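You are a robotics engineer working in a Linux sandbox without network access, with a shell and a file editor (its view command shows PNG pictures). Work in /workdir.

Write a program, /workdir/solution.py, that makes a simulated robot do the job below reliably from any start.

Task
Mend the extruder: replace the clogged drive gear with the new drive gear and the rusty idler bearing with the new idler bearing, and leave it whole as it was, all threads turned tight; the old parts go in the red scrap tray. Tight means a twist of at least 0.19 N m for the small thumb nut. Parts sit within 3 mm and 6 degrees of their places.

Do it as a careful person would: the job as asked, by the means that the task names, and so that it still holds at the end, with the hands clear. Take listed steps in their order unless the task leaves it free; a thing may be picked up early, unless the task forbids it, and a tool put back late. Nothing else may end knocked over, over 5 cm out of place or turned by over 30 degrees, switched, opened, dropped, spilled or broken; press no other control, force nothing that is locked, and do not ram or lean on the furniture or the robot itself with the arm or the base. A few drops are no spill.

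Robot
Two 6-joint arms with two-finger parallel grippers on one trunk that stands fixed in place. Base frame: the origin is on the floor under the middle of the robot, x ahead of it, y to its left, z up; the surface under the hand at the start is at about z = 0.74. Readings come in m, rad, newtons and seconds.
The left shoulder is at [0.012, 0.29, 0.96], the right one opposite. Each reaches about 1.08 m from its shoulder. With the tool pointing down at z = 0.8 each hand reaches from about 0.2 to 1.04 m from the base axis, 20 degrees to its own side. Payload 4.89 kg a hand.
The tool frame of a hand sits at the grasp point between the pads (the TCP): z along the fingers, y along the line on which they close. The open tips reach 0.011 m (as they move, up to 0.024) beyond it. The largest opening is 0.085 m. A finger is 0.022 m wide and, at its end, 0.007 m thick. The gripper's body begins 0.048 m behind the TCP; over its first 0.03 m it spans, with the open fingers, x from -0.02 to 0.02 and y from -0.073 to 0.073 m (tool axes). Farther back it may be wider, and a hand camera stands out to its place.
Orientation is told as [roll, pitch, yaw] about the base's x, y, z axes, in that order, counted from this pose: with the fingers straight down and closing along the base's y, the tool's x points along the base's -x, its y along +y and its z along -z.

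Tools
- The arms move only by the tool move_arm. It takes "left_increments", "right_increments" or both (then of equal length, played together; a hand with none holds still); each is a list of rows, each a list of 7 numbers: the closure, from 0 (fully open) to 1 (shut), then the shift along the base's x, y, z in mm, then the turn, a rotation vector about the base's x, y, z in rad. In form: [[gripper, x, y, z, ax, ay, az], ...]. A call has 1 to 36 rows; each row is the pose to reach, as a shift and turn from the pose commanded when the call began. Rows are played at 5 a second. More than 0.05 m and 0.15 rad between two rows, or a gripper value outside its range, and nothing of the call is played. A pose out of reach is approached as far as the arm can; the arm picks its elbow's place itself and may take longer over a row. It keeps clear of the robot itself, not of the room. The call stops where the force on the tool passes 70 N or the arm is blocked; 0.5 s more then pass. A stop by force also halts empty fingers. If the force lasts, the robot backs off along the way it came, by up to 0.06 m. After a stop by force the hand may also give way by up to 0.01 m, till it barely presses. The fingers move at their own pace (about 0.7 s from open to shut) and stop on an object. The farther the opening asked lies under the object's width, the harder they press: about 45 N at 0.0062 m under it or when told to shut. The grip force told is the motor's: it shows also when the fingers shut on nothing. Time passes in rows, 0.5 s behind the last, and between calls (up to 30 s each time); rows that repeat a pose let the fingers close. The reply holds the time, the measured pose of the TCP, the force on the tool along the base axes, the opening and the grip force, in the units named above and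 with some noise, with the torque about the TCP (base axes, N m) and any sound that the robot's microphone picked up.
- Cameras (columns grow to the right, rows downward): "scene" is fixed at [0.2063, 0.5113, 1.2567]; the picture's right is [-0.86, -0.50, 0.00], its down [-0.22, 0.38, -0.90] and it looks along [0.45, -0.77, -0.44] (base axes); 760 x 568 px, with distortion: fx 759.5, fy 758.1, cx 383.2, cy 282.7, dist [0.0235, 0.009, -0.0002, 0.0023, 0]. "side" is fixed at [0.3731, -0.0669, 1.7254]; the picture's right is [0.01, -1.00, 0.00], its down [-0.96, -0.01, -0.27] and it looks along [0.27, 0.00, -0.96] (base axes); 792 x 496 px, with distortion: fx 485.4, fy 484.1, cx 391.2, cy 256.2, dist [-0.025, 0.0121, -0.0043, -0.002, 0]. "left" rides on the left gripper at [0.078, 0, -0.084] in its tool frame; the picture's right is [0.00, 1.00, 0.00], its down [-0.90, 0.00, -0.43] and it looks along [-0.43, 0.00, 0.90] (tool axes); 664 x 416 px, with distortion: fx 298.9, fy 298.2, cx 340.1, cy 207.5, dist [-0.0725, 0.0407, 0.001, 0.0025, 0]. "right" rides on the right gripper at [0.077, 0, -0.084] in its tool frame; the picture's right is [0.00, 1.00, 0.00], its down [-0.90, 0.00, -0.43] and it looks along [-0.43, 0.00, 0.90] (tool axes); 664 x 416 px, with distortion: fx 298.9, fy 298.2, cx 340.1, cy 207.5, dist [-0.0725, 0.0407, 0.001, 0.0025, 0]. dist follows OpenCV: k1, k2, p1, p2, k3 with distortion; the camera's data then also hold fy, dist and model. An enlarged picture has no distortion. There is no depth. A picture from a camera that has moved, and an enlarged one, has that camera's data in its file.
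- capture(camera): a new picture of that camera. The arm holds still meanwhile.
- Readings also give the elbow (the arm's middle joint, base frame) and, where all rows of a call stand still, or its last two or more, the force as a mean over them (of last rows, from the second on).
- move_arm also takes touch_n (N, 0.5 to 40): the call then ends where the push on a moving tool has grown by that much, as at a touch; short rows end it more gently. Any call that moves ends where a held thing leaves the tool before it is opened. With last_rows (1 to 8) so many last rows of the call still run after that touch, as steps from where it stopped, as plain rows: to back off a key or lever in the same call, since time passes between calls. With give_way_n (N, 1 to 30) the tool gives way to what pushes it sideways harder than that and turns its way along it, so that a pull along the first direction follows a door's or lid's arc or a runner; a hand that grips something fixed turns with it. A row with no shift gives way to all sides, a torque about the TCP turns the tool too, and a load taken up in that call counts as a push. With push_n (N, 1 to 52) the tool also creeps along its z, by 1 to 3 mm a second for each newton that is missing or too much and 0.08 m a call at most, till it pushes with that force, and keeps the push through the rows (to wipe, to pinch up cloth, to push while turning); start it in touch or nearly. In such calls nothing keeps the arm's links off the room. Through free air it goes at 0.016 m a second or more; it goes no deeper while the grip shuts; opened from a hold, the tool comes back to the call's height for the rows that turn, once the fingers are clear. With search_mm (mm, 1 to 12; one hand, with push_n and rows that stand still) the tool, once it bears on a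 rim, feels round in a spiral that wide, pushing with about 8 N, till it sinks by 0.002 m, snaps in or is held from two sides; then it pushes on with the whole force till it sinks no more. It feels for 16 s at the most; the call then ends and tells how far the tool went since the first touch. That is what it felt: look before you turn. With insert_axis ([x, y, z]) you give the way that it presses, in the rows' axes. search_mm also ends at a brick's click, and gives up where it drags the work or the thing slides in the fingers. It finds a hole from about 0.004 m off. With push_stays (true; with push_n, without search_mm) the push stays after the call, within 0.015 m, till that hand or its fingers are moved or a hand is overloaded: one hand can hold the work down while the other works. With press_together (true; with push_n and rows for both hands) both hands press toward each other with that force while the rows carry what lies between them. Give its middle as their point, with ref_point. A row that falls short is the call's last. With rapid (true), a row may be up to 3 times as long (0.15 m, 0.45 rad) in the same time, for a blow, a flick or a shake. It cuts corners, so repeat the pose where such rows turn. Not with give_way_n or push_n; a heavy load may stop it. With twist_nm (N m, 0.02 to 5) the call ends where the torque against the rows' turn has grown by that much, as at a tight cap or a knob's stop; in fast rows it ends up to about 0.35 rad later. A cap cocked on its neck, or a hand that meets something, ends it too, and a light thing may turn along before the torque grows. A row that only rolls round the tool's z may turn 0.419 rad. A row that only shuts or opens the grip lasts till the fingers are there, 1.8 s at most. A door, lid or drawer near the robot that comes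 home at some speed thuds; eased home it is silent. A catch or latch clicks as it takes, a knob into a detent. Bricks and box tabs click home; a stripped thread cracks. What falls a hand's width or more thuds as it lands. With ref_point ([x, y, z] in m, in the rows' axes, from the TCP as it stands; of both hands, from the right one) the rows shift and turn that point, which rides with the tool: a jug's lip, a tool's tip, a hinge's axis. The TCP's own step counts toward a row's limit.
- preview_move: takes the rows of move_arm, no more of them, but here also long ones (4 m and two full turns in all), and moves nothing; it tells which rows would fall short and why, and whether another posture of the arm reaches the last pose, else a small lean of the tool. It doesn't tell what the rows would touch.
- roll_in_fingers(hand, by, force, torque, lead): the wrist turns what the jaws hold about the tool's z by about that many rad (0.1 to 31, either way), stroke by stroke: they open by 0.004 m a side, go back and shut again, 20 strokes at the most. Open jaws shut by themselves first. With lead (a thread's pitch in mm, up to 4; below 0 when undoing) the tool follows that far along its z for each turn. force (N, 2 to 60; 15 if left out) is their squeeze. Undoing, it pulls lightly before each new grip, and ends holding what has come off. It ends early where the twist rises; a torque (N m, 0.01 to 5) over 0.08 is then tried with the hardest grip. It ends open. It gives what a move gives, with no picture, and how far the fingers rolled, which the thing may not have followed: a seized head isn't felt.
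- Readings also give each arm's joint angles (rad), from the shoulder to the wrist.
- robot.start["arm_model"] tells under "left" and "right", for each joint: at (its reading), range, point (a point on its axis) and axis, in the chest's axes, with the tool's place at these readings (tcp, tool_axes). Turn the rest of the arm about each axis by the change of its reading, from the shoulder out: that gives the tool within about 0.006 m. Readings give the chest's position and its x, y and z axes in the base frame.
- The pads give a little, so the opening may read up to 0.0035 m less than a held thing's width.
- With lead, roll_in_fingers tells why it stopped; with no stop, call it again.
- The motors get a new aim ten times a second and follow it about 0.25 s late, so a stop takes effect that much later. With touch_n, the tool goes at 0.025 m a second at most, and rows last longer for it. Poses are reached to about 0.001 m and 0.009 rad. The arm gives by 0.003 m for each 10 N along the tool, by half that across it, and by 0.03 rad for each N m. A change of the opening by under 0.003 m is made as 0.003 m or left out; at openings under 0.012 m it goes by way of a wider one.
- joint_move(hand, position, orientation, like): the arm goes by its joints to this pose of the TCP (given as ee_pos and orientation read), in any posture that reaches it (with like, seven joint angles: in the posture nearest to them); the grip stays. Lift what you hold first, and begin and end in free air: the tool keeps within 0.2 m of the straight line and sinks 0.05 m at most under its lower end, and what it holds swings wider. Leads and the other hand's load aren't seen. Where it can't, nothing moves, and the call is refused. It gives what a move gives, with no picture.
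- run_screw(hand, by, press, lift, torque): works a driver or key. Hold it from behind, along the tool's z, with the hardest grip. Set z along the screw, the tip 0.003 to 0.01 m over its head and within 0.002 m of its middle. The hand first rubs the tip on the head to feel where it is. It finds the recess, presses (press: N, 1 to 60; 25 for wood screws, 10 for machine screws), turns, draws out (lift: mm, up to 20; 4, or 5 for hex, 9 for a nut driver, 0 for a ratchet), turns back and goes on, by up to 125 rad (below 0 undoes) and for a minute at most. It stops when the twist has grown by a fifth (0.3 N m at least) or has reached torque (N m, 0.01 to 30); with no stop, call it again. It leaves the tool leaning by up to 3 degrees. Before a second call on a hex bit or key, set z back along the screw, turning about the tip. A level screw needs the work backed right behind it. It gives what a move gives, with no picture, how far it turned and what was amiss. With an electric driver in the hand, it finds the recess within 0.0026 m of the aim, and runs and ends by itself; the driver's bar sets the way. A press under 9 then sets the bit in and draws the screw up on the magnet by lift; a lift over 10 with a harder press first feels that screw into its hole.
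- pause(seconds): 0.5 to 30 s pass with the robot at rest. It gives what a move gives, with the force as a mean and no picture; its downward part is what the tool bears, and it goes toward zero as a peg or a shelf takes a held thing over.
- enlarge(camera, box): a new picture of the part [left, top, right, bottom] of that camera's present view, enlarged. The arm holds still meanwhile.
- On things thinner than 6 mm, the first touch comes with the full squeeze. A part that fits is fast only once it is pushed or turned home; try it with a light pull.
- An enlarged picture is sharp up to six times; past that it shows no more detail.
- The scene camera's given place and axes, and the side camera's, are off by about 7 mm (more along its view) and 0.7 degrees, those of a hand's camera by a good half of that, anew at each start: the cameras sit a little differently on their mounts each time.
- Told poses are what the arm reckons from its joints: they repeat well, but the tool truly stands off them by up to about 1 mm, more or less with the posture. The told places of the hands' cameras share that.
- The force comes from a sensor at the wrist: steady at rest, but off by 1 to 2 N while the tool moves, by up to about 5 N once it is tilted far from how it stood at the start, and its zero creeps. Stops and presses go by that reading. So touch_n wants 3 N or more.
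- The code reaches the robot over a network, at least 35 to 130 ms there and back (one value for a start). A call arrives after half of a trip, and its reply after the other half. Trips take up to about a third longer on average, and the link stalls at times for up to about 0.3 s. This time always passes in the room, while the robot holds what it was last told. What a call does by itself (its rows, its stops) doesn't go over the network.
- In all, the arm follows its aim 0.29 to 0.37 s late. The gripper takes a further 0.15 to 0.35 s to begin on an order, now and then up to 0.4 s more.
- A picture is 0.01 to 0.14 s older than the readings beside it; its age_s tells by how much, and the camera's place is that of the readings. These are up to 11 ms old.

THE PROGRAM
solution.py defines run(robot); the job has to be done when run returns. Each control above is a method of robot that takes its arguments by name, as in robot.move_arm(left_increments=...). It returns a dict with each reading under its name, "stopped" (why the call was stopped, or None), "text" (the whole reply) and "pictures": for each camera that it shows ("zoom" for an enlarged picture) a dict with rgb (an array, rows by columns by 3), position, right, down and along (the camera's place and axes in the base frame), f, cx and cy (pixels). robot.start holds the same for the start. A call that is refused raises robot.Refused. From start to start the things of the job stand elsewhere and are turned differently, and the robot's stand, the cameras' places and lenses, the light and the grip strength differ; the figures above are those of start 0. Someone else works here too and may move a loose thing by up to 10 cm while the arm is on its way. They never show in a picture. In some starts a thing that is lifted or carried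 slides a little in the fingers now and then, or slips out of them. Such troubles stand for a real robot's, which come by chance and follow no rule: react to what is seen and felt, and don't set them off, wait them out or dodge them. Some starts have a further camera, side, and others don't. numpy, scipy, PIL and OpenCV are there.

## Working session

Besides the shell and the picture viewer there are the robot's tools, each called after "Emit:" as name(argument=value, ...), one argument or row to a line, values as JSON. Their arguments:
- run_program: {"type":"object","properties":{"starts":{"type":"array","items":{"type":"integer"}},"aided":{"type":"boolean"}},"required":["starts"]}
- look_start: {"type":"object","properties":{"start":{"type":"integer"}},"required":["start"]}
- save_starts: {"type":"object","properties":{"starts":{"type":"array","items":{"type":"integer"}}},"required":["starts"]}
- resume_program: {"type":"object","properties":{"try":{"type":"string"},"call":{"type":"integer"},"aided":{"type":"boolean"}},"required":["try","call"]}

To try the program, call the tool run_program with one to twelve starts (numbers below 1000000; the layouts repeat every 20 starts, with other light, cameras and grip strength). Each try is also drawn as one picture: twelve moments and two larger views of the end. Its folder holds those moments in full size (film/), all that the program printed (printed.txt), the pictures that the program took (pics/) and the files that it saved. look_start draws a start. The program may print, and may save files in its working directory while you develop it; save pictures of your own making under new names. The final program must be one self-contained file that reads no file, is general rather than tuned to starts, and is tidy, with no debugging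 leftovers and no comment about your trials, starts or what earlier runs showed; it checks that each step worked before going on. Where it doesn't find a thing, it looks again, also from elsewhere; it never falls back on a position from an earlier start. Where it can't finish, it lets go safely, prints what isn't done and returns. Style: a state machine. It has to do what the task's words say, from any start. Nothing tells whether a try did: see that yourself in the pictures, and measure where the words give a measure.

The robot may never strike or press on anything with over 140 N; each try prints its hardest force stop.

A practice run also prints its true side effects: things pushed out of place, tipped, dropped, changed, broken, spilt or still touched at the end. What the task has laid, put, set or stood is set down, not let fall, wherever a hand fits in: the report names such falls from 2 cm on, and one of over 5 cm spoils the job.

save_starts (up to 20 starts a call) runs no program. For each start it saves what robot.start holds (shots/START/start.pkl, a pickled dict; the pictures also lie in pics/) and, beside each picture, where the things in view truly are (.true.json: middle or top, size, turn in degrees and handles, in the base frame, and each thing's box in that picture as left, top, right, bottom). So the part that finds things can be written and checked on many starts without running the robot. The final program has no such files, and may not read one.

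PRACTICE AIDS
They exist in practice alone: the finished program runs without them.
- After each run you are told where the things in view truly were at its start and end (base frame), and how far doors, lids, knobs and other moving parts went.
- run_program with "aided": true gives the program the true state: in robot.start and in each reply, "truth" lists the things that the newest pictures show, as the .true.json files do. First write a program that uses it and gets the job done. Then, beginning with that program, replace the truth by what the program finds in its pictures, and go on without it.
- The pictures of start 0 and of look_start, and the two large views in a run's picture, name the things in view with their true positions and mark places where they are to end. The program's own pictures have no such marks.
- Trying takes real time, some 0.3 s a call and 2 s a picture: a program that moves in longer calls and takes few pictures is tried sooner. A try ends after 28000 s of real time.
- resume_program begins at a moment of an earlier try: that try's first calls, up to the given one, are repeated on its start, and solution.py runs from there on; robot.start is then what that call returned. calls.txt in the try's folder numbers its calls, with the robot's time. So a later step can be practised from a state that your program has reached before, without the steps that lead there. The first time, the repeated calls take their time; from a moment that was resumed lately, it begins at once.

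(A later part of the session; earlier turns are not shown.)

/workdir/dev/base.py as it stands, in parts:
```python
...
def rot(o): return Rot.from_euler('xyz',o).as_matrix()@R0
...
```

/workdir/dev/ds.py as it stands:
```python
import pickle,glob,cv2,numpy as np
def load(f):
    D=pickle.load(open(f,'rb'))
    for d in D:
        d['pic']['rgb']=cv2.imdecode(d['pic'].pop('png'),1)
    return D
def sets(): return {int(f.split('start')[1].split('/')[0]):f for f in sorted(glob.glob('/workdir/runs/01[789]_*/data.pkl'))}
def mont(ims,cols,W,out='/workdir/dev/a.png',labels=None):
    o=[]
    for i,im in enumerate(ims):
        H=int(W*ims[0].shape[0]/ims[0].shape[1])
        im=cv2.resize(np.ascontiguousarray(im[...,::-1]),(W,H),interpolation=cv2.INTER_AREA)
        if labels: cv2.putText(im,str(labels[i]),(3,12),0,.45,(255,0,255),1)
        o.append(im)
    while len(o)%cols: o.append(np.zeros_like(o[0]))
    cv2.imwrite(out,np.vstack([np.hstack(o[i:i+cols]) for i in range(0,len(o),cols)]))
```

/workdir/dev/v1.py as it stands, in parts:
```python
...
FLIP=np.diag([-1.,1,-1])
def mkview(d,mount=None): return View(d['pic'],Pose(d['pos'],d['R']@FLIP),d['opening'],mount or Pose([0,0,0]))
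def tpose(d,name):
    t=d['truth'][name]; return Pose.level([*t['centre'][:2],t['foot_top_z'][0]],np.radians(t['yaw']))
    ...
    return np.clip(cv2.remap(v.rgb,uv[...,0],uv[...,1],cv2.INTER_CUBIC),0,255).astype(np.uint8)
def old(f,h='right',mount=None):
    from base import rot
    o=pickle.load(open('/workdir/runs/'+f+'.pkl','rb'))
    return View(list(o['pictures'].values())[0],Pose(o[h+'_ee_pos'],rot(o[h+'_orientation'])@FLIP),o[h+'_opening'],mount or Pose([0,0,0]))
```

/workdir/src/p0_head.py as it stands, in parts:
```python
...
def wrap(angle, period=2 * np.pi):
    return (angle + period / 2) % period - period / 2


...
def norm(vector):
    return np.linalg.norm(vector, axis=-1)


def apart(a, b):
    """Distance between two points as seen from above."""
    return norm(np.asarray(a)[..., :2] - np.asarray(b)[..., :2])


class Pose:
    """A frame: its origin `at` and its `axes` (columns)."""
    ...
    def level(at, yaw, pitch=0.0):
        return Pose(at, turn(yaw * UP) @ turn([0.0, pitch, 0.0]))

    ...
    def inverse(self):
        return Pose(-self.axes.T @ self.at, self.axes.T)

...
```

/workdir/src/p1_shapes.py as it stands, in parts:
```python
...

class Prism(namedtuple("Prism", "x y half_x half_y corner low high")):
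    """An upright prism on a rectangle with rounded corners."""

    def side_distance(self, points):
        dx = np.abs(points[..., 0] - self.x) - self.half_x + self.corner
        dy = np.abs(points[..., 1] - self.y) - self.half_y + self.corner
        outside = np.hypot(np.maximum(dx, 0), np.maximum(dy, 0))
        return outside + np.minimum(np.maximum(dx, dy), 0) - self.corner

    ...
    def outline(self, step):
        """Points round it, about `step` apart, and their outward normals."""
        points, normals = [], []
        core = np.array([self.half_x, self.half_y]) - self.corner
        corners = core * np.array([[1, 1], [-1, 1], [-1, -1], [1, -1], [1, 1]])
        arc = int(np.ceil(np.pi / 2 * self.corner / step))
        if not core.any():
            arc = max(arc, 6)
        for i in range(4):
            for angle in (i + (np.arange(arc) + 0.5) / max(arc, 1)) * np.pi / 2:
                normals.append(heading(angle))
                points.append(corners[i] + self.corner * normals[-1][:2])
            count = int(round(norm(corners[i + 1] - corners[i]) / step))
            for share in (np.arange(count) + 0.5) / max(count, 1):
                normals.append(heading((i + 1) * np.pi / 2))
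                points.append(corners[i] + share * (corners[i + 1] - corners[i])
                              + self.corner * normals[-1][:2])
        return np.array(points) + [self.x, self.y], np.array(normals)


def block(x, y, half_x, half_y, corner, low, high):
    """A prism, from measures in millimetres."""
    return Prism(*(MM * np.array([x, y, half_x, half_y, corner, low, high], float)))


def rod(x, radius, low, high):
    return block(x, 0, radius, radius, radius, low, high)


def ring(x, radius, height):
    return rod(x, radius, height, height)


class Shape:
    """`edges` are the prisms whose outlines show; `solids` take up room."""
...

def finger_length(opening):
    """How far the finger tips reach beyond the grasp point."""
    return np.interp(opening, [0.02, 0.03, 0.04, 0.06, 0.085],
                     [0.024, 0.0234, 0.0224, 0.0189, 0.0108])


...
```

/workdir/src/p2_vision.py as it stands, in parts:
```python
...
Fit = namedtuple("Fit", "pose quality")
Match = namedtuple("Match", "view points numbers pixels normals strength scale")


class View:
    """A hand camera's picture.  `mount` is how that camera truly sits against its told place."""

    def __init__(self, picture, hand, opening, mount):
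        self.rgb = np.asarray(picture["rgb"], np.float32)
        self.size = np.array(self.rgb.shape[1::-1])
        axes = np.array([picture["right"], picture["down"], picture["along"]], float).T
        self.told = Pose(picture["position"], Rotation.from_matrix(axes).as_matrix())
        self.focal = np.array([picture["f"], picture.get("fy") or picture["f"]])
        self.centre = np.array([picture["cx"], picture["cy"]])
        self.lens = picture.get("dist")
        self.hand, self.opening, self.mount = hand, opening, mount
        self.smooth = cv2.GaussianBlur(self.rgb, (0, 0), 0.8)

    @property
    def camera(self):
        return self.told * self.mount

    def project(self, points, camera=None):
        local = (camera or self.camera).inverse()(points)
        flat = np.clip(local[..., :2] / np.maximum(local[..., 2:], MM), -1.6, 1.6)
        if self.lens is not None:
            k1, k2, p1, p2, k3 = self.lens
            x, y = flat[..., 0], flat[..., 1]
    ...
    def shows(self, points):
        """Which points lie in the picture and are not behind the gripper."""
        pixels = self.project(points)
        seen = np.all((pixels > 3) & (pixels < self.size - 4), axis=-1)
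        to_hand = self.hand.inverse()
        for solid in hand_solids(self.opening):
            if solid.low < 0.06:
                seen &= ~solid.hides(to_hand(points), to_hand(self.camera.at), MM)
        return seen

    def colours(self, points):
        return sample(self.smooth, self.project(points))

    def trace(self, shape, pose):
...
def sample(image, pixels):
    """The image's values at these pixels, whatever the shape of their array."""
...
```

View /workdir/dev/a.png

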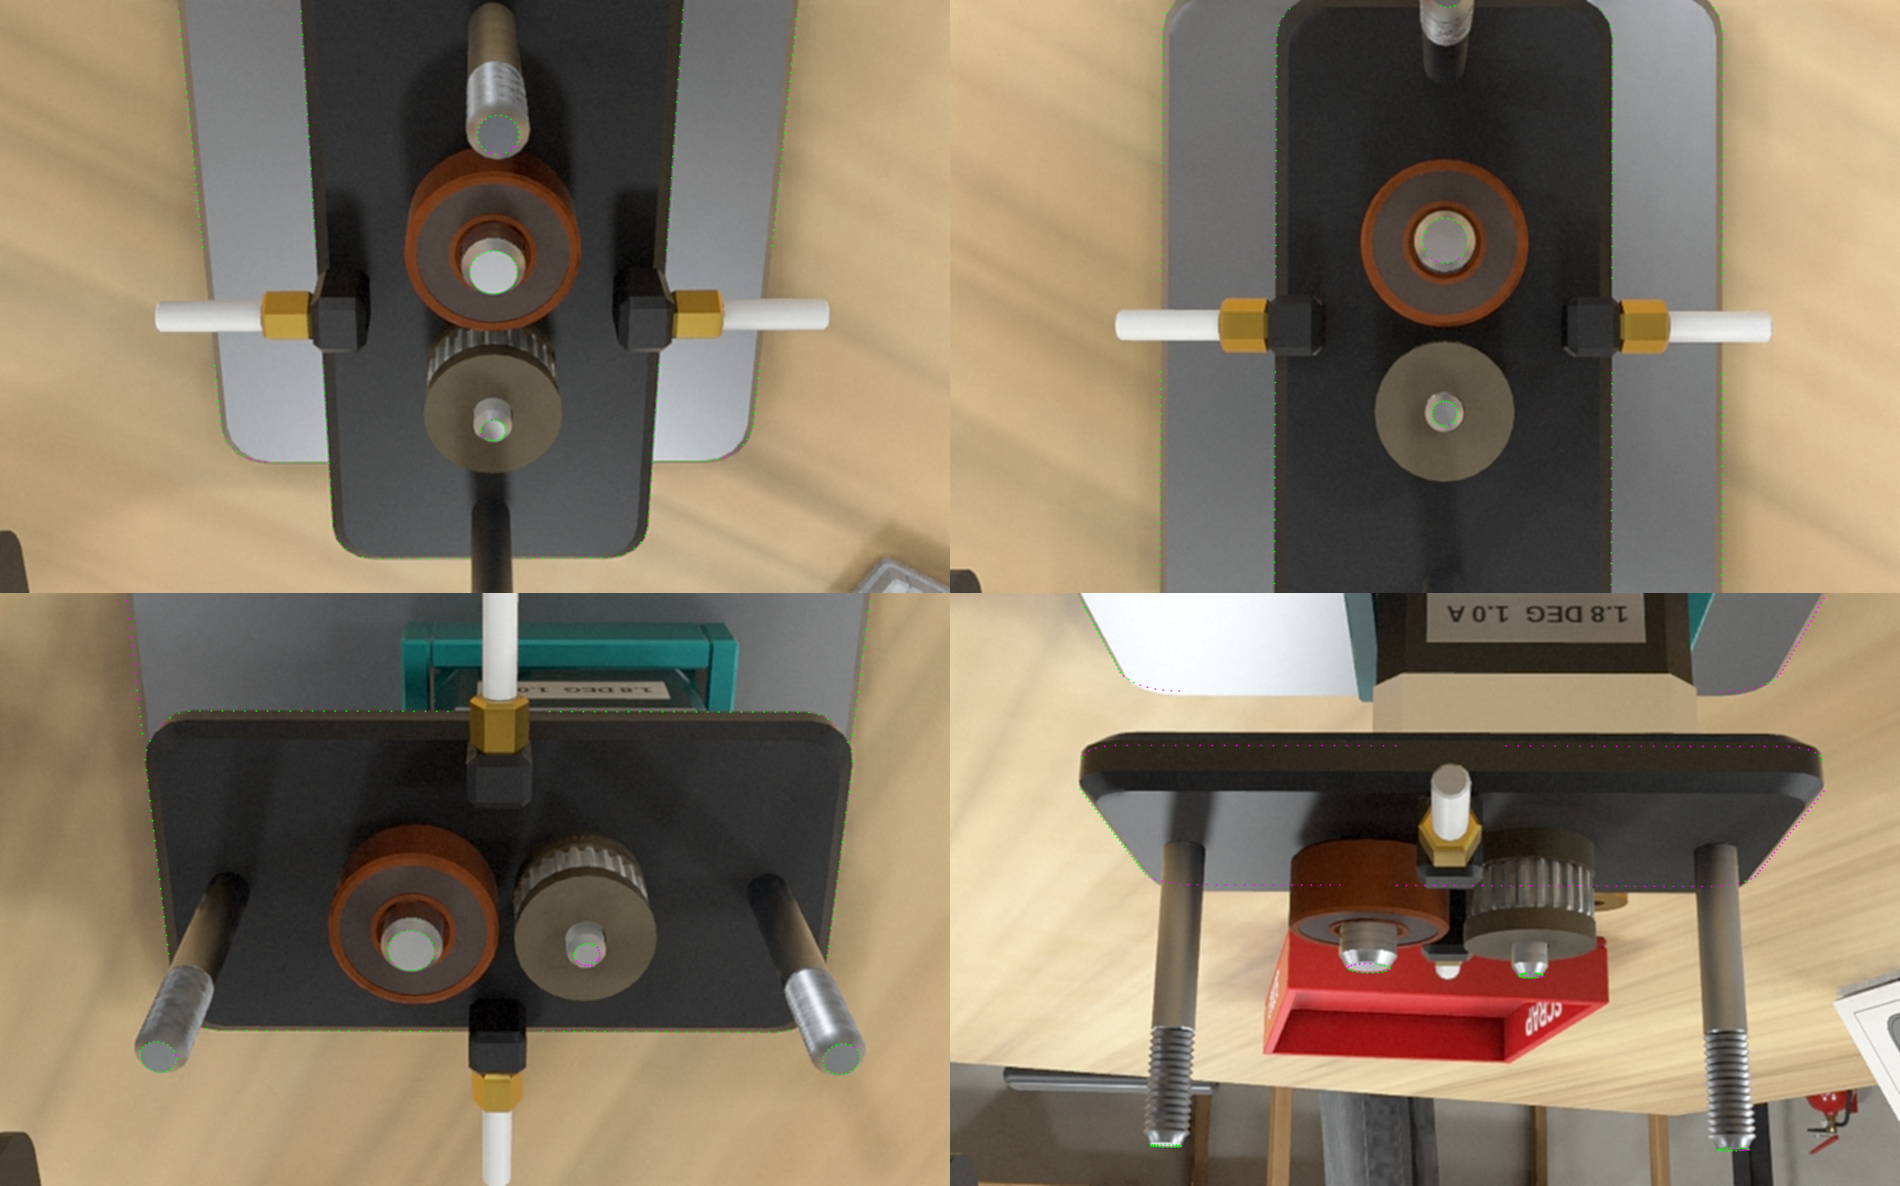

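```bash
cd /workdir; cat > dev/e6.py <<'E'
exec(open('/workdir/dev/v1.py').read())
cal=pickle.load(open('dev/cal.pkl','rb'))
def tints(rgb):
    l=np.log(rgb+12); return np.stack([l[...,0]-l[...,1],l[...,1]-l[...,2],l[...,1]],-1)
st={}
circ=lambda r,z:[[r*MM*np.cos(a),r*MM*np.sin(a),z*MM] for a in np.arange(0,6.28,.5)]
for n,f in sets().items():
    D=load(f)
    for d in D:
        if d['tag'] not in('survey','ahead','wide'): continue
        d['truth']=D[-1]['truth']
        c=cal[n,d['hand']]; v=mkview(d,Pose(c[0],c[1]))
        g=np.array([[x,y,.74] for x in np.arange(.3,.75,.01) for y in np.arange(-.45,.45,.01)]); g=g[v.shows(g)]
        t=tints(v.colours(g)); wood=np.median(t,0); st.setdefault('wood abs',[]).append(wood)
        fr=t[g[:,0]<.42]
        if len(fr)>20: st.setdefault('wood p2',[]).append(np.percentile(fr,2,axis=0)-wood); st.setdefault('wood p98',[]).append(np.percentile(fr,98,axis=0)-wood)
        for k,name,pts in[('gear','new drive gear',circ(6,14)),('bearing','new idler bearing',circ(7.5,10)),('red','scrap tray',circ(20,4)),('grey','extruder spares tray',circ(50,4)),('orange','extruder body',[[x*MM,y*MM,.08] for x in(-15,0,15) for y in(-11,11)]),('yellow','extruder body',np.array(circ(8,92))+[.037,0,0]),('leaf','leaflet',[[y,-.096+.003,.006] for y in np.arange(-.2,.2,.02)])]:
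            if name not in d['truth']: continue
            P=tpose(d,name)(np.array(pts)); s=v.shows(P)
            if s.mean()>.7: st.setdefault(k,[]).append(np.median(tints(v.colours(P[s])),0)-wood)
for k,a in st.items(): print(k,len(a),'min',np.round(np.min(a,0),2),'med',np.round(np.median(a,0),2),'max',np.round(np.max(a,0),2))
E
time python3 dev/e6.py
```

```text
wood abs 96 min [0.1  0.26 4.82] med [0.16 0.32 5.1 ] max [0.22 0.38 5.34]
wood p2 31 min [-0.09 -0.17 -0.19] med [-0.03 -0.04 -0.06] max [-0.   -0.01  0.  ]
wood p98 31 min [0.   0.   0.13] med [0.02 0.03 0.19] max [0.04 0.06 0.3 ]
gear 83 min [-0.15  0.   -0.72] med [ 0.07  0.5  -0.42] max [0.13 0.66 0.53]
bearing 82 min [-0.49 -0.72 -0.58] med [-0.34 -0.59 -0.38] max [-0.2  -0.39  0.02]
grey 81 min [-0.2  -0.34 -0.02] med [-0.19 -0.32  0.08] max [-0.16 -0.31  0.19]
orange 96 min [ 0.3   0.16 -0.58] med [ 0.55  0.72 -0.34] max [ 0.63  0.85 -0.13]
yellow 96 min [-0.15  0.58 -0.03] med [-0.05  1.51  0.22] max [-0.01  2.1   0.39]
leaf 87 min [-0.16 -0.28 -0.13] med [-0.14 -0.25  0.17] max [-0.09 -0.21  0.34]
red 90 min [ 0.69 -0.36 -1.58] med [ 1.25 -0.34 -1.17] max [ 1.47 -0.31 -0.71]
real	0m6.418s
user	0m6.438s
sys	0m0.155s
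```

```bash
cd /workdir; cat dev/t8.py dev/t9.py dev/t10.py dev/t11.py; cut -c1-210 runs/011_start20/printed.txt | head -40; cut -c1-230 runs/013_start20/printed.txt | head -40
```

```text
def run(robot):
    b=B(robot); h='right'
    ex=np.array([0.5485,-0.0673,0.]); yaw=np.radians(28); u=np.array([np.cos(yaw),np.sin(yaw),0]); Z=np.array([0,0,1.])
    R=Rz(yaw)@R0
    # left: camera toward +u, tilted
    al=np.radians(52)
    RL=Rz(yaw+np.pi)@Rot.from_rotvec([0,-al,0]).as_matrix()@R0
    print(RL)
    w=Rot.from_matrix(RL@b.R('left').T).as_rotvec()
    tip=ex+u*0.018+Z*0.803
    pl=tip-RL[:,2]*0.024
    d=pl+Z*0.08-b.pos('left')
    print(robot.preview_move(left_increments=[[0.,*(d*1000),*w]])['text'])
    b.go('left',[0.55,0.15,0.98],rot([0,0,-1.5]),g=G(0.014)); b.brief('L','left')
    b.go('left',pl+Z*0.08,RL); b.brief('L','left'); print(b.last['left_joint angles'])
    b.go('left',pl+Z*0.004,step=0.01,touch_n=5); b.brief('L','left')
    o=mv(b,'left',[[b.g['left'],0,0,0,0,0,0]]*10,push_n=40,push_stays=True,insert_axis=[0,0,-1]); b.brief('Lpush','left'); print(tail(o))
    p=ex-u*0.017
    b.go(h,p+Z*0.875,R,g=G(0.030)); b.brief('R',h)
    b.go(h,p+Z*(0.7975+0.0238),step=0.005,touch_n=4); b.brief('at ',h)
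    b.go(h,g=1); b.brief('grip',h)
    b.save('two',b.call('capture',camera='scene'))
    for i in range(12):
        o=mv(b,h,[[1,0,0,1.5,0,0,0]]*2); print(i,o[h+'_ee_pos'],o[h+'_wrist_force'],o[h+'_torque'],o['left_ee_pos'],o['left_wrist_force'],o['stopped'])
    snap(b,h,'ob_held',b.pos(h)-Z*0.018,w=110)
def run(robot):
    b=B(robot); h='right'; b.g[h]=1; b.g['left']=G(0.014)
    ex=np.array([0.5485,-0.0673,0.]); yaw=np.radians(28); u=np.array([np.cos(yaw),np.sin(yaw),0]); Z=np.array([0,0,1.])
    R=rot([0,0,yaw])
    for i in range(6):
        o=mv(b,h,[[1,0,0,3,0,0,0]]*2); print(i,o[h+'_ee_pos'],o[h+'_wrist_force'],o['left_wrist_force'],o['stopped'])
    b.go(h,b.pos(h)+Z*0.04)
    snap(b,h,'ob_held',b.pos(h)-Z*0.018,w=70)
    o=mv(b,'left',[[b.g['left'],0,0,z,0,0,0] for z in (4,8,12,16,30,60,90)]); b.brief('Lup','left')
    b.go('left',[0.55,0.15,0.98],rot([0,0,-1.5]))
    b.go('left',[0.5,0.42,1.05],rot([0,0,0]))
    q=np.array([0.69,-0.353-0.025,0])
    b.go(h,q+Z*0.875)
    b.go(h,q+Z*0.78)
    b.go(h,q+Z*0.76,step=0.003,touch_n=3); b.brief('touch',h)
    b.go(h,g=G(0.03))
    b.go(h,q+Z*0.875)
    b.go(h,ex+Z*0.87,R,g=0)
    snap(b,h,'bare0',ex+Z*0.81,w=110)
    R2=rot([0,-0.95,yaw-np.pi/2])
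    b.go(h,ex+Z*0.805-R2[:,2]*0.085,R2)
    snap(b,h,'bare1',ex+Z*0.81,w=110)
    b.go(h,[0.52,-0.04,0.9],rot([0,0,0]))
    for name,sg,w,pp,z0,zs in(('ng',1,0.018,[0.665,-0.197,0],0.74,0.794),('nb',-1,0.022,[0.721,0.106,0],0.744,0.796)):
        pp=np.array(pp); p=pp+np.array([sg*0.006,0,0])
        b.go(h,p+Z*0.875,rot([0,0,0]),g=G(0.04))
        b.go(h,p+Z*0.81)
        b.go(h,p+Z*(z0+0.0025+0.0238),step=0.01,touch_n=4,g=G(0.032)); b.brief('at '+name,h)
        b.go(h,g=1); b.brief('grip',h)
        b.go(h,p+Z*0.875)
        p=ex+u*sg*0.017
        b.go(h,p+Z*0.875,R)
        b.go(h,p+Z*0.845)
        snap(b,h,name+'_held',b.pos(h)-Z*0.018,w=70)
        o=b.go(h,p+Z*(zs+0.0238),step=0.002,touch_n=5); b.brief('insert',h)
        snap(b,h,name+'_in',b.pos(h)-Z*0.018,w=70)
        if b.pos(h)[2]>zs+0.029:
            o=mv(b,h,[[1,0,0,0,0,0,0]]*3,push_n=8,search_mm=3); b.brief('search',h); print(tail(o))
        for i in range(3):
            o=mv(b,h,[[1,0,0,-1.5,0,0,0]]*2); b.brief('push',h)
        b.go(h,g=G(w+0.008))
        b.go(h,p+Z*0.875)
    snap(b,h,'done',ex+Z*0.81,w=110)
def run(robot):
    b=B(robot); h='right'; b.g[h]=G(0.03)
    ex=np.array([0.5496,-0.068,0.]); yaw=np.radians(28.7); u=np.array([np.cos(yaw),np.sin(yaw),0]); Z=np.array([0,0,1.])
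    R=rot([0,0,yaw])
    p=ex-u*0.014
    b.go(h,p+Z*0.85,R,step=0.01,g=G(0.0125)); b.go(h,p+Z*0.835,step=0.002,touch_n=4); b.brief('top',h)
    o=mv(b,h,[[b.g[h],0,0,0,0,0,0]]*10,push_n=40); b.brief('pushed',h)
    o=mv(b,h,[[b.g[h],0,0,0,0,0,0]]*5,push_n=40); b.brief('pushed',h)
    o=mv(b,h,[[b.g[h],0,0,z,0,0,0] for z in(3,6,9,12,15,30,60)]); b.brief('relax',h)
    o=b.call('capture',camera=h); print([(t['name'],t.get('centre')) for t in o['truth']][:6])
    ex[:2]=np.mean([thing(o,n)[0]['centre'][:2] for n in('new drive gear','new idler bearing','extruder body')],0)
    c=np.array([0.42,-0.12,0])
    b.go(h,c+Z*0.875,rot([0,0,0]),g=G(0.045)); b.go(h,c+Z*0.7802,step=0.02); b.go(h,g=1); b.go(h,c+Z*0.89)
    b.go(h,ex+Z*0.89,R)
    b.go(h,ex+Z*0.832,step=0.003,touch_n=5); b.brief('cover',h)
    assert b.pos(h)[2]<0.84
    b.go(h,g=G(0.045)); b.go(h,ex+Z*0.89)
    o=snap(b,h,'cover',ex+Z*0.82,w=110); print([(t['name'],t.get('centre')) for t in o['truth']][:6])
    c=np.array([0.42,-0.2,0])
    b.go(h,c+Z*0.875,rot([0,0,0]),g=G(0.04)); b.go(h,c+Z*0.765,step=0.02); b.go(h,g=1); b.go(h,c+Z*0.88)
    p=ex-u*0.0372
    b.go(h,p+Z*0.88)
    spin(b,h,-2.7)
    b.go(h,p+Z*0.865,rot([0,0,b.last[h+'_orientation'][2]]))
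    snap(b,h,'nut_held',b.pos(h)-Z*0.018,w=70)
    b.go(h,p+Z*0.845,step=0.002,touch_n=4); b.brief('nut on',h)
    snap(b,h,'nut_on',b.pos(h)-Z*0.018,w=70)
    N=14; A=5.3; L=A/2/np.pi
    mv(b,h,[[1,0,0,-1,0,0,0]]); b.brief('press',h)
    for k in range(10):
        o=mv(b,h,[[1,0,0,0,0,0,0]])
        o=mv(b,h,[[1,0,0,-L*i/N,0,0,-A*i/N] for i in range(1,N+1)],twist_nm=0.1)
        b.brief(' turned',h); print([(t['centre'],t['yaw']) for t in b.call('capture',camera=h)['truth'] if t['name'] in('small thumb nut','extruder body')])
        if o['stopped']: break
        g=G(0.033)
        o=mv(b,h,[[g,0,0,0,0,0,0]]+[[g,0,0,0,0,0,A*i/N] for i in range(1,N+1)])
def run(robot):
    b=B(robot); h='right'; b.g[h]=1
    for i in range(22):
        o=mv(b,h,[[1,0,0,0,0,0,-0.03]]*3)
        s=f"{i} {o[h+'_orientation'][2]} {o[h+'_torque']} {o[h+'_wrist_force']} {o['stopped']} {tail(o)}"
        if i%3==2: s+=str([(t['centre'],t['yaw']) for t in b.call('capture',camera=h)['truth'] if t['name'] in('small thumb nut','extruder body') and t['centre'][2]>0.78])
        print(s)
0 [0.5331, -0.0755, 0.8405] [-0.3, 0.2, -0.4] [-6.8, 1.6, 39.7] None
1 [0.5332, -0.0758, 0.8443] [-0.5, 0.4, -0.3] [-6.6, 1.8, 40.0] None
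2 [0.5334, -0.0754, 0.8472] [-0.5, 0.4, -0.7] [-6.8, 1.7, 39.8] None
3 [0.5331, -0.0754, 0.8498] [-0.7, 0.6, -0.9] [-6.7, 1.8, 39.6] None
4 [0.5335, -0.0748, 0.8539] [0.0, -0.1, -0.2] [-6.7, 1.9, 39.9] None
5 [0.5335, -0.0751, 0.8561] [0.3, -0.3, -0.4] [-6.8, 1.7, 39.6] None
Lup t 455.6 p [0.5818, -0.0502, 0.8941] o [0.002, -0.904, -2.653] F [-0.5, -2.9, 0.2] T [0.06, -0.11, -0.4] open 0.0139 gf 0.0 stop None
touch t 468.3 p [0.6903, -0.3782, 0.7687] o [0.003, 0.002, 0.483] F [-0.8, 0.3, 0.7] T [-0.04, -0.15, 0.0] open 0.022 gf 44.5 stop stopped in row 6 (right hand): the force on the tool changed by as much as was 
at ng t 486.2 p [0.671, -0.197, 0.7669] o [-0.003, 0.0, 0.004] F [-0.4, 0.6, 0.3] T [-0.09, -0.06, 0.02] open 0.0319 gf 0.2 stop None
grip t 487.7 p [0.6711, -0.1971, 0.7666] o [-0.003, 0.0, 0.004] F [-0.3, 0.2, 0.7] T [-0.04, -0.05, 0.01] open 0.018 gf 45.3 stop None
insert t 495.7 p [0.5636, -0.0593, 0.8206] o [0.0, -0.002, 0.48] F [-0.8, 0.3, 2.1] T [-0.03, -0.12, -0.01] open 0.018 gf 44.5 stop stopped in row 14 (right hand): the force on the tool changed by as much as wa
push t 497.1 p [0.5636, -0.0593, 0.8206] o [0.0, -0.002, 0.48] F [-1.2, 0.0, 3.9] T [-0.04, -0.09, -0.01] open 0.018 gf 44.9 stop None
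push t 498.3 p [0.5636, -0.0593, 0.8206] o [0.0, -0.002, 0.48] F [-1.7, -0.7, 8.6] T [-0.04, 0.01, 0.0] open 0.018 gf 45.1 stop None
push t 499.5 p [0.5636, -0.0593, 0.8206] o [0.0, -0.002, 0.48] F [-2.1, -0.6, 10.1] T [-0.1, -0.06, -0.01] open 0.018 gf 45.1 stop None
at nb t 507.9 p [0.7146, 0.1059, 0.7699] o [0.003, 0.005, 0.007] F [-0.4, 0.9, 0.1] T [-0.12, -0.07, 0.0] open 0.0316 gf 0.0 stop None
grip t 509.3 p [0.7146, 0.1059, 0.7699] o [0.003, 0.004, 0.007] F [-0.7, 0.6, 0.5] T [-0.09, -0.1, 0.0] open 0.022 gf 44.8 stop None
insert t 516.6 p [0.5336, -0.075, 0.8347] o [-0.004, -0.004, 0.485] F [-0.1, 0.0, 1.1] T [0.02, -0.07, 0.0] open 0.022 gf 44.6 stop stopped in row 9 (right hand): the force on the tool changed by as much as was
search t 524.1 p [0.5346, -0.0766, 0.833] o [0.002, -0.009, 0.484] F [-1.8, -2.7, 1.3] T [-0.14, 0.03, -0.02] open 0.022 gf 45.0 stop stopped in row 3 (right hand): it sank and bears again, or is held from two 
stopped in row 3 (right hand): it sank and bears again, or is held from two sides; the commanded pose is now the measured one
push t 525.3 p [0.5346, -0.0766, 0.833] o [0.002, -0.009, 0.484] F [-2.4, -2.6, 3.5] T [-0.17, 0.0, -0.03] open 0.022 gf 45.1 stop None
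push t 526.5 p [0.5348, -0.0764, 0.8327] o [0.002, -0.011, 0.484] F [-2.8, -2.4, 7.3] T [-0.15, 0.02, -0.03] open 0.022 gf 45.0 stop None
push t 527.6 p [0.5349, -0.0763, 0.8326] o [0.002, -0.011, 0.484] F [-3.8, -3.5, 10.2] T [-0.14, 0.05, -0.03] open 0.022 gf 44.7 stop None
top t 535.6 p [0.5376, -0.0744, 0.8408] o [0.003, -0.004, 0.499] F [-0.2, 1.0, 1.3] T [-0.13, -0.03, 0.01] open 0.0128 gf 0.0 stop stopped in row 7 (right hand): the force on the tool changed by as much as was asked; the commanded
pushed t 538.4 p [0.5376, -0.0741, 0.8298] o [0.002, -0.01, 0.499] F [-5.2, -2.5, 37.1] T [-0.1, 0.12, 0.0] open 0.0133 gf 0.5 stop None
pushed t 540.2 p [0.5377, -0.0743, 0.8298] o [0.003, -0.01, 0.499] F [-7.6, -2.5, 39.7] T [-0.11, 0.16, 0.0] open 0.0133 gf 1.7 stop None
relax t 542.3 p [0.537, -0.0746, 0.8731] o [0.002, -0.003, 0.499] F [-0.7, -0.1, -0.2] T [0.03, -0.11, 0.02] open 0.0128 gf 0.0 stop None
[('extruder body', [0.548, -0.068, 0.787]), ('new drive gear', [0.557, -0.063, 0.801]), ('new idler bearing', [0.538, -0.074, 0.801]), ('extruder cover', [0.42, -0.12, 0.753]), ('small thumb nut', [0.42, -0.26, 0.746]), ('small th
cover t 555.3 p [0.5477, -0.0687, 0.8341] o [0.004, -0.003, 0.498] F [-0.4, 1.0, 0.7] T [-0.14, -0.04, -0.01] open 0.0319 gf 44.9 stop stopped in row 20 (right hand): the force on the tool changed by as much as was asked; the comm
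[('extruder body', [0.548, -0.068, 0.787]), ('new drive gear', [0.557, -0.063, 0.801]), ('new idler bearing', [0.538, -0.074, 0.801]), ('extruder cover', [0.548, -0.068, 0.807]), ('small thumb nut', [0.42, -0.26, 0.746]), ('small 
nut on t 572.6 p [0.5155, -0.0861, 0.8596] o [-0.001, 0.0, 3.087] F [-0.9, 0.1, 0.9] T [-0.02, -0.11, -0.02] open 0.0249 gf 44.7 stop stopped in row 6 (right hand): the force on the tool changed by as much as was asked; the comman
press t 573.8 p [0.5155, -0.0861, 0.8596] o [-0.001, 0.0, 3.087] F [-1.2, -0.3, 3.7] T [0.0, -0.08, -0.01] open 0.0249 gf 44.6 stop None
 turned t 578.3 p [0.5151, -0.0866, 0.8573] o [-0.005, -0.004, -2.204] F [-1.3, 0.4, 0.3] T [-0.17, -0.01, -0.01] open 0.0249 gf 44.9 stop None
[([0.548, -0.068, 0.787], -152.0), ([0.42, -0.26, 0.746], -56.0), ([0.516, -0.086, 0.838], 13.0)]
 turned t 587.7 p [0.5154, -0.0857, 0.8572] o [0.0, -0.003, -2.208] F [-0.7, 0.4, 0.8] T [-0.1, -0.14, 0.03] open 0.0249 gf 44.7 stop None
[([0.548, -0.069, 0.787], -151.0), ([0.42, -0.26, 0.746], -56.0), ([0.515, -0.086, 0.831], 71.0)]
 turned t 597.3 p [0.5151, -0.086, 0.8564] o [-0.005, 0.004, -2.204] F [-0.8, 0.5, 0.5] T [-0.11, -0.15, 0.01] open 0.0249 gf 44.5 stop None
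[([0.547, -0.069, 0.787], -152.0), ([0.42, -0.26, 0.746], -56.0), ([0.515, -0.086, 0.83], 127.0)]
 turned t 606.9 p [0.5151, -0.0857, 0.8559] o [-0.002, 0.002, -2.206] F [0.1, 0.3, 0.1] T [-0.08, -0.07, 0.02] open 0.0249 gf 44.7 stop None
[([0.547, -0.068, 0.787], -152.0), ([0.42, -0.26, 0.746], -56.0), ([0.515, -0.086, 0.829], -176.0)]
 turned t 616.5 p [0.5152, -0.0859, 0.8545] o [-0.003, 0.0, -2.21] F [-1.3, 0.6, -0.3] T [-0.11, -0.18, 0.02] open 0.0249 gf 44.7 stop None
[([0.547, -0.068, 0.787], -152.0), ([0.42, -0.26, 0.746], -56.0), ([0.515, -0.086, 0.828], -120.0)]
 turned t 627.8 p [0.5152, -0.086, 0.8538] o [-0.007, -0.001, -2.208] F [-0.9, 0.1, 0.3] T [-0.04, -0.13, 0.0] open 0.0249 gf 44.5 stop None
[([0.547, -0.069, 0.787], -152.0), ([0.42, -0.26, 0.746], -56.0), ([0.515, -0.086, 0.828], -63.0)]
 turned t 638.0 p [0.515, -0.0858, 0.8529] o [-0.002, 0.0, -2.206] F [-0.6, 0.4, -0.3] T [-0.1, -0.07, 0.04] open 0.0249 gf 44.7 stop None
[([0.547, -0.068, 0.787], -152.0), ([0.42, -0.26, 0.746], -56.0), ([0.515, -0.086, 0.827], -6.0)]
 turned t 648.7 p [0.5149, -0.086, 0.8524] o [0.001, -0.002, -2.211] F [-1.1, 0.4, 0.9] T [-0.14, -0.27, 0.01] open 0.0249 gf 44.5 stop None
[([0.547, -0.069, 0.787], -152.0), ([0.42, -0.26, 0.746], -56.0), ([0.515, -0.086, 0.826], 50.0)]
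 turned t 655.6 p [0.5149, -0.0864, 0.8524] o [0.0, -0.004, 2.497] F [-1.3, 0.4, 1.0] T [-0.08, -0.11, -0.16] open 0.0249 gf 44.6 stop stopped in row 3 (right hand): the torque grew by the amount asked; the commanded pose is now t
[([0.547, -0.069, 0.787], -152.0), ([0.42, -0.26, 0.746], -56.0), ([0.515, -0.086, 0.826], 16.0)]
```

```bash
cd /workdir; python3 - <<'E'
s=open('src/p1_shapes.py').read()
s=s.replace('''def block(x, y, half_x''','''class Knob(Prism):
    """A round prism with ten lobes, as the thumb nuts have."""

    def outline(self, step):
        def rim(angles):
            from_tip = np.degrees(np.abs(wrap(angles, LOBE)))
            depth = np.interp(from_tip, [4.5, 9, 13.5, 18], [0, 0.58, 1.08, 1.18]) * MM
            return (self.corner - depth)[:, None] * np.c_[np.cos(angles), np.sin(angles)]

        angles = np.arange(80) * LOBE / 8
        normals = np.cross(np.c_[rim(angles + 0.03) - rim(angles - 0.03), 0 * angles], UP)
        return rim(angles) + [self.x, self.y], normals / norm(normals)[:, None]


def block(x, y, half_x''')
s=s.replace('''class Prism(namedtuple''','''LOBE = 2 * np.pi / 10


class Prism(namedtuple''')
s=s[:s.index('def finger_length')]+'''def both(make):
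    return [make(-1), make(1)]


STUD_X, PEG_X = 37, 11
DECK_TOP, PEG_TOP, COVER_TOP, STUD_TOP = 54 * MM, 72 * MM, 80 * MM, 95 * MM
TRAY_FLOOR = 4 * MM

# The extruder's x runs from the drive gear's end to the idler bearing's end.
DECK = block(0, 0, 46.9, 23.9, 6.3, 49, 52.7)
BODY_EDGES = ([block(0, 0, 60, 50, 8.5, 6.9, 6.9), DECK]
              + both(lambda end: ring(end * STUD_X, 2, 95.3)))
PEG_EDGES = [ring(-PEG_X, 1.6, 72.3), ring(PEG_X, 2.9, 71.8)]
BODY_SOLIDS = ([block(0, 0, 60, 50, 8.5, 0, 8), block(0, 0, 36, 25, 2, 8, 48), DECK,
                rod(-PEG_X, 2.5, 54, 71.5), rod(PEG_X, 4, 54, 71)]
               + both(lambda end: rod(end * STUD_X, 3, 54, 94.5))
               + both(lambda side: block(0, side * 30, 4, 14, 0, 54, 65)))

COVER_PLATE = block(0, 0, 46.1, 16.1, 8.6, 21, 25.8)
COVER = Shape([COVER_PLATE] + both(lambda end: ring(end * PEG_X, 6.9, 26))
              + both(lambda end: ring(end * STUD_X, 3.6, 26)),
              [COVER_PLATE] + both(lambda end: rod(end * STUD_X, 6.5, 0, 21)))
NUT_RIM = Knob(*rod(0, 12.75, 0.5, 11.7))
NUT = Shape([NUT_RIM, ring(0, 4.84, 12.3), ring(0, 3.2, 12.3)], [NUT_RIM], MM)
GEAR = Shape([rod(0, 9, 0, 14), ring(0, 9, 14), ring(0, 2.6, 14)], [rod(0, 9, 0, 14)], MM)
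BEARING = Shape([rod(0, 11, 0.8, 8.9), ring(0, 9.55, 10.1), ring(0, 5.5, 10.1), ring(0, 4, 9.4)],
                [rod(0, 11, 0, 10)], MM)


def tray(half_x, half_y, wall, height):
    walls = (both(lambda side: block(side * (half_x - wall / 2), 0, wall / 2, half_y, 0, 0, height))
             + both(lambda side: block(0, side * (half_y - wall / 2), half_x, wall / 2, 0, 0, height)))
    return Shape([block(0, 0, half_x, half_y, 0, 0, height)], walls, 5 * MM)


SCRAP_TRAY = tray(70, 55, 6, 24)
SPARES_TRAY = tray(100, 80, 5, 9)

# The leaflet leans back: its x runs up the sheet from the middle of its foot.
LEAFLET_SLOPE = np.radians(63)
LEAFLET = Shape([], [block(148, 0, 148, 210, 0, -150, 0)])


def finger_length(opening):
    """How far the finger tips reach beyond the grasp point."""
    return np.interp(opening, [0.02, 0.03, 0.04, 0.06, 0.085],
                     [0.024, 0.0234, 0.0224, 0.0189, 0.0108])


def finger_solids(opening):
    """The fingers in the hand frame: z runs up them, y is the way they close."""
    gap, tip = opening / 2 / MM, -finger_length(opening) / MM
    return ([block(0, 0, 20, max(60, gap + 33), 0, tip + 60, 78)]
            + both(lambda side: block(0, side * (gap + 3.7), 11, 3.7, 0, tip, tip + 38))
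            + both(lambda side: block(0, side * (gap + 10), 10, 4.5, 0, tip + 11, tip + 38))
            + both(lambda side: block(0, side * (gap + 17), 15, 15, 0, tip + 32, tip + 60)))


def hand_points(opening):
    """Points all over the gripper, its camera and the wrist."""
    rest = [rod(0, 42, 78, 170), rod(0, 55, 170, 290), block(-85, 0, 25, 25, 0, 70, 125)]
    return np.vstack([prism.shell(8 * MM) for prism in finger_solids(opening) + rest])


'''
s=s.replace('''        return np.array(points) + [self.x, self.y], np.array(normals)

''','''        return np.array(points) + [self.x, self.y], np.array(normals)

    def shell(self, step):
        """Points round it at its bottom, middle and top."""
        rim = self.outline(step)[0] if self.corner else np.array(list(product(
            self.x + self.half_x * np.linspace(-1, 1, 2 + int(self.half_x / step)),
            self.y + self.half_y * np.linspace(-1, 1, 2 + int(self.half_y / step)))))
        return np.vstack([np.c_[rim, np.full(len(rim), z)] for z in np.linspace(self.low, self.high, 3)])

    def moved(self, shift):
        return self._replace(x=self.x + shift[0], y=self.y + shift[1],
                             low=self.low + shift[2], high=self.high + shift[2])

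''')
s=s.replace('LEAFLET = Shape([], [block(148, 0, 148, 210, 0, -150, 0)])','LEAFLET = Shape([block(148, 0, 148, 210, 0, 0, 0)], [block(148, 0, 148, 210, 0, -150, 0)], 5 * MM)')
open('src/p1_shapes.py','w').write(s)

s=open('src/p2_vision.py').read()
a=s.index('class View:'); b=s.index('    @property\n    def camera')
s=s[:a]+'''def camera_pose(picture):
    axes = np.array([picture["right"], picture["down"], picture["along"]], float).T
    return Pose(picture["position"], Rotation.from_matrix(axes).as_matrix())


class View:
    """A hand camera's picture.

    `told` is the camera's told pose and `mount` how it truly sits against that;
    `blinds` are sets of points whose hulls block the view (fingers, a held part).
    """

    def __init__(self, picture, told, mount, blinds=()):
        self.rgb = np.asarray(picture["rgb"], np.float32)
        self.smooth = cv2.GaussianBlur(self.rgb, (0, 0), 0.8)
        self.focal = np.array([picture["f"], picture.get("fy") or picture["f"]])
        self.centre = np.array([picture["cx"], picture["cy"]])
        self.lens = picture.get("dist")
        self.told, self.mount = told, mount
        clear = np.zeros(self.rgb.shape[:2], np.uint8)
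        clear[4:-4, 4:-4] = 1
        for points in blinds:
            cv2.fillConvexPoly(clear, cv2.convexHull(self.project(points).astype(np.int32)), 0)
        self.clear = cv2.erode(clear, np.ones((5, 5), np.uint8)).astype(np.float32)

'''+s[b:]
a=s.index('        pixels = self.project(points)\n        seen'); b=s.index('    def colours')
s=s[:a]+'''        return sample(self.clear, self.project(points)) > 0.5

'''+s[b:]
s=s.replace('''    def colours(self, points):
        return sample(self.smooth, self.project(points))
''','''    def tints(self, points):
        """Redness, yellowness and lightness at these points, as logarithms."""
        red, green, blue = np.moveaxis(np.log(sample(self.smooth, self.project(points)) + 12), -1, 0)
        return np.stack([red - green, green - blue, green], axis=-1)
''')
s+='''def unlikeness(tints, look):
    """How far these tints (against the table's) are from the nearest of a thing's."""
    weights = np.array([1.0, 1.0, look.light])
    return np.min([norm((tints - tint) * weights) for tint in look.tints], axis=0)


def table_grid(cell, height):
    xs, ys = (np.arange(low, high, cell) for low, high in SEARCH_AREA)
    return np.stack(np.meshgrid(xs, ys, [height], indexing="ij"), axis=-1)[:, :, 0]


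def patches(view, wood, look, table, count):
    """The places in the view where a patch of this look stands out most, best first."""
    cell = np.clip(look.half_x / 6, 1.5 * MM, 4 * MM)
    grid = table_grid(cell, table + look.height)
    seen = view.shows(grid).astype(np.float32)
    unlike = np.minimum(unlikeness(view.tints(grid) - wood, look), look.limit).astype(np.float32)
    border = np.clip(min(look.half_x, look.half_y), 8 * MM, 16 * MM)
    span = int((np.hypot(look.half_x, look.half_y) + 1.5 * border) / cell)
    around = np.stack(np.mgrid[-span:span + 1, -span:span + 1, 0:1], axis=-1)[:, :, 0] * cell
    outline = Prism(0, 0, look.half_x, look.half_y, min(look.half_x, look.half_y, 12 * MM), 0, 0)

    def mean(region):
        kernel = region.astype(np.float32) / region.sum()
        share, total = (cv2.filter2D(image, -1, kernel, borderType=cv2.BORDER_CONSTANT)
                        for image in (seen, unlike * seen))
        return total / np.maximum(share, 1e-3), share

    scores = []
    for yaw in look.yaws:
        distance = outline.side_distance(Pose.level([0, 0, 0], -yaw)(around))
        inside, inside_share = mean(distance <= 0)
        outside, outside_share = mean((distance > 0.2 * border) & (distance < 1.2 * border))
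        scores.append((outside - inside) * np.clip(2.5 * np.minimum(inside_share, outside_share) - 1, 0, 1))
    best, yaws = np.max(scores, axis=0), look.yaws[np.argmax(scores, axis=0)]
    found = []
    while len(found) < count and best.max() > 0.12 * look.limit:
        peak = np.unravel_index(best.argmax(), best.shape)
        found.append(Fit(Pose.level(grid[peak] - look.height * UP, yaws[peak]), best[peak] / look.limit))
        best[apart(grid, grid[peak]) < max(look.half_x, look.half_y) + border] = 0
    return found


'''
s=s.replace('''Match = namedtuple("Match", "view points numbers pixels normals strength scale")
''','''Match = namedtuple("Match", "view points numbers pixels normals strength scale")

# How a thing looks from afar: a patch of this size at this height, in one of
# these tints.  `light` weighs lightness; past `limit` a tint is just "another".
Look = namedtuple("Look", "half_x half_y height yaws tints light limit")
ROUND, ANY_YAW = np.zeros(1), np.radians(np.arange(0, 180, 5))
ORANGE, YELLOW, GREY = (0.55, 0.72, -0.3), (-0.05, 1.5, 0.2), (-0.17, -0.3, 0.1)
COVER_LOOK = Look(46 * MM, 16 * MM, 26 * MM, ANY_YAW, [ORANGE, YELLOW, (0.25, 1.0, 0.0)], 0.3, 0.8)
DECK_LOOK = Look(47 * MM, 24 * MM, DECK_TOP, ANY_YAW, [(-0.16, -0.32, -1.5)], 0.6, 0.7)
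NUT_LOOK = Look(12 * MM, 12 * MM, 10 * MM, ROUND, [YELLOW, (-0.05, 0.9, 0.2)], 0.3, 0.8)
NEW_GEAR_LOOK = Look(9 * MM, 9 * MM, 10 * MM, ROUND, [(0.07, 0.55, -0.42), (0.0, 0.6, 0.2)], 0.5, 0.6)
NEW_BEARING_LOOK = Look(10 * MM, 10 * MM, 10 * MM, ROUND, [(-0.38, -0.62, -0.4)], 0.5, 0.6)
OLD_GEAR_LOOK = Look(9 * MM, 9 * MM, 10 * MM, ROUND, [(-0.05, -0.05, -0.8)], 0.7, 0.6)
OLD_BEARING_LOOK = Look(11 * MM, 11 * MM, 10 * MM, ROUND, [(0.1, -0.2, -0.9), (0.5, 0.2, -0.9)], 0.7, 0.6)
SCRAP_LOOK = Look(70 * MM, 55 * MM, 14 * MM, ANY_YAW, [(1.2, -0.34, -1.1)], 0.1, 1.0)
SPARES_LOOK = Look(100 * MM, 80 * MM, 5 * MM, ANY_YAW, [GREY], 0.15, 0.3)
LEAFLET_LOOK = Look(15 * MM, 210 * MM, 0.0, np.radians(np.arange(-40, 41, 2)), [GREY], 0.15, 0.3)
SEARCH_AREA = ((0.2, 1.05), (-0.62, 0.62))
''')
s=s.replace("cell = np.clip(look.half_x / 6, 1.5 * MM, 4 * MM)","cell = np.clip(max(look.half_x, look.half_y) / 12, 2 * MM, 4 * MM)")
open('src/p2_vision.py','w').write(s)

s=open('dev/v1.py').read()
s=s.replace("def mkview(d,mount=None): return View(d['pic'],Pose(d['pos'],d['R']@FLIP),d['opening'],mount or Pose([0,0,0]))",
"def mkview(d,mount=None): return View(d['pic'],camera_pose(d['pic']),mount or Pose([0,0,0]),[Pose(d['pos'],d['R']@FLIP)(p.shell(8*MM)) for p in finger_solids(d['opening'])])")
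s=s[:s.index('def old(')]+'''def old(f,h='right',mount=None):
    from base import rot
    o=pickle.load(open('/workdir/runs/'+f+'.pkl','rb'))
    return mkview(dict(pic=list(o['pictures'].values())[0],pos=o[h+'_ee_pos'],R=rot(o[h+'_orientation']),opening=o[h+'_opening']),mount)
'''
open('dev/v1.py','w').write(s)
E
cat > dev/e7.py <<'E'
exec(open('/workdir/dev/v1.py').read())
import time
cal=pickle.load(open('dev/cal.pkl','rb')); st={}
for n,f in sets().items():
    D=load(f)
    for d in D:
        if d['tag'] not in('survey',): continue
        d['truth']=D[-1]['truth']
        c=cal[n,d['hand']]; v=mkview(d,Pose(c[0],c[1]))
        g=table_grid(.01,.74); g=g[v.shows(g)&(g[...,0]<.75)&(abs(g[...,1])<.45)]; wood=np.median(v.tints(g),0)
        for name,look in[('extruder body',COVER_LOOK._replace(height=.082)),('new drive gear',NEW_GEAR_LOOK),('new idler bearing',NEW_BEARING_LOOK),('scrap tray',SCRAP_LOOK),('extruder spares tray',SPARES_LOOK),('leaflet',LEAFLET_LOOK)]:
            if name not in d['truth']: continue
            P=tpose(d,name); t=time.time()
            if name=='leaflet': P=Pose.level(P([0,-.096+.015,0]),P.yaw+np.pi/2)
            F=patches(v,wood,look,.74,6); t=time.time()-t
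            k=[i for i,x in enumerate(F) if apart(x.pose.at,P.at)<(.03 if look.half_y<.1 else .08)]
            if v.shows(P.at[None]+look.height*UP)[0]:
                if k: e=P.inverse()*F[k[0]].pose; st.setdefault(name,[]).append([k[0],F[k[0]].quality,max([x.quality for i,x in enumerate(F) if i!=k[0]]+[0]),abs(e.at[0])*1000,abs(e.at[1])*1000,abs(np.degrees(wrap(e.yaw,np.pi))),t])
                else: print('missed',n,d['hand'],name,v.project(P.at).round())
                if k and k[0]: print('rank',n,d['hand'],name,k[0],v.project(P.at).round(),[x.pose.at[:2].round(2).tolist() for x in F[:k[0]]])
np.set_printoptions(suppress=True)
for k,a in st.items(): print(k,len(a),'\n min',np.round(np.min(a,0),2),'\n med',np.round(np.median(a,0),2),'\n max',np.round(np.max(a,0),2))
E
time python3 dev/e7.py
```

```text
rank 101 left new drive gear 1 [379. 135.] [[0.79, -0.14]]
rank 102 right new drive gear 1 [606. 210.] [[0.84, -0.14]]
missed 102 right extruder spares tray [633. 183.]
missed 103 left scrap tray [ 24. 172.]
missed 103 right extruder spares tray [622. 169.]
missed 104 left scrap tray [ 31. 156.]
missed 104 right extruder spares tray [621. 170.]
missed 105 right extruder spares tray [632. 163.]
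rank 106 left new drive gear 5 [266. 156.] [[0.79, 0.08], [0.77, 0.02], [0.75, -0.06], [0.76, -0.14], [0.79, 0.16]]
rank 106 right new drive gear 1 [556. 155.] [[0.77, 0.12]]
missed 108 right extruder spares tray [628. 191.]
missed 109 left scrap tray [ 42. 178.]
missed 109 right extruder spares tray [636. 195.]
missed 112 right extruder spares tray [649. 170.]
missed 113 right extruder spares tray [651. 167.]
missed 115 right leaflet [430. 297.]
missed 116 right extruder spares tray [625. 221.]
extruder body 32 
 min [0.   0.48 0.15 0.02 0.01 0.   0.92] 
 med [0.   0.66 0.29 2.38 1.48 1.   1.13] 
 max [0.   0.71 0.42 6.43 4.32 3.   1.22]
new drive gear 28 
 min [0.   0.46 0.41 0.   0.   1.   0.16] 
 med [ 0.    0.6   0.49  0.97  0.9  35.    0.24] 
 max [ 5.    0.67  0.62  4.05  2.93 77.    0.26]
new idler bearing 28 
 min [0.   0.4  0.21 0.   0.   1.   0.15] 
 med [ 0.    0.66  0.26  1.41  0.87 39.    0.23] 
 max [ 0.    0.71  0.33  4.12  6.93 83.    0.25]
extruder spares tray 19 
 min [0.   0.59 0.24 0.   0.   0.   0.51] 
 med [0.   0.87 0.39 0.99 1.   1.   0.79] 
 max [ 0.    0.89  0.49 27.45 17.35 88.    0.86]
leaflet 14 
 min [0.   0.4  0.17 0.01 0.24 0.   0.98] 
 med [0.   0.48 0.25 1.06 1.51 1.   1.11] 
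 max [ 0.    0.53  0.34  4.27 41.01  1.    1.16]
scrap tray 27 
 min [0.   0.48 0.   0.   0.   0.   0.7 ] 
 med [0.   0.74 0.14 2.   0.99 2.   1.04] 
 max [ 0.    0.8   0.16 22.    3.1   4.    1.14]
real	2m26.923s
user	2m24.855s
sys	0m1.356s
```

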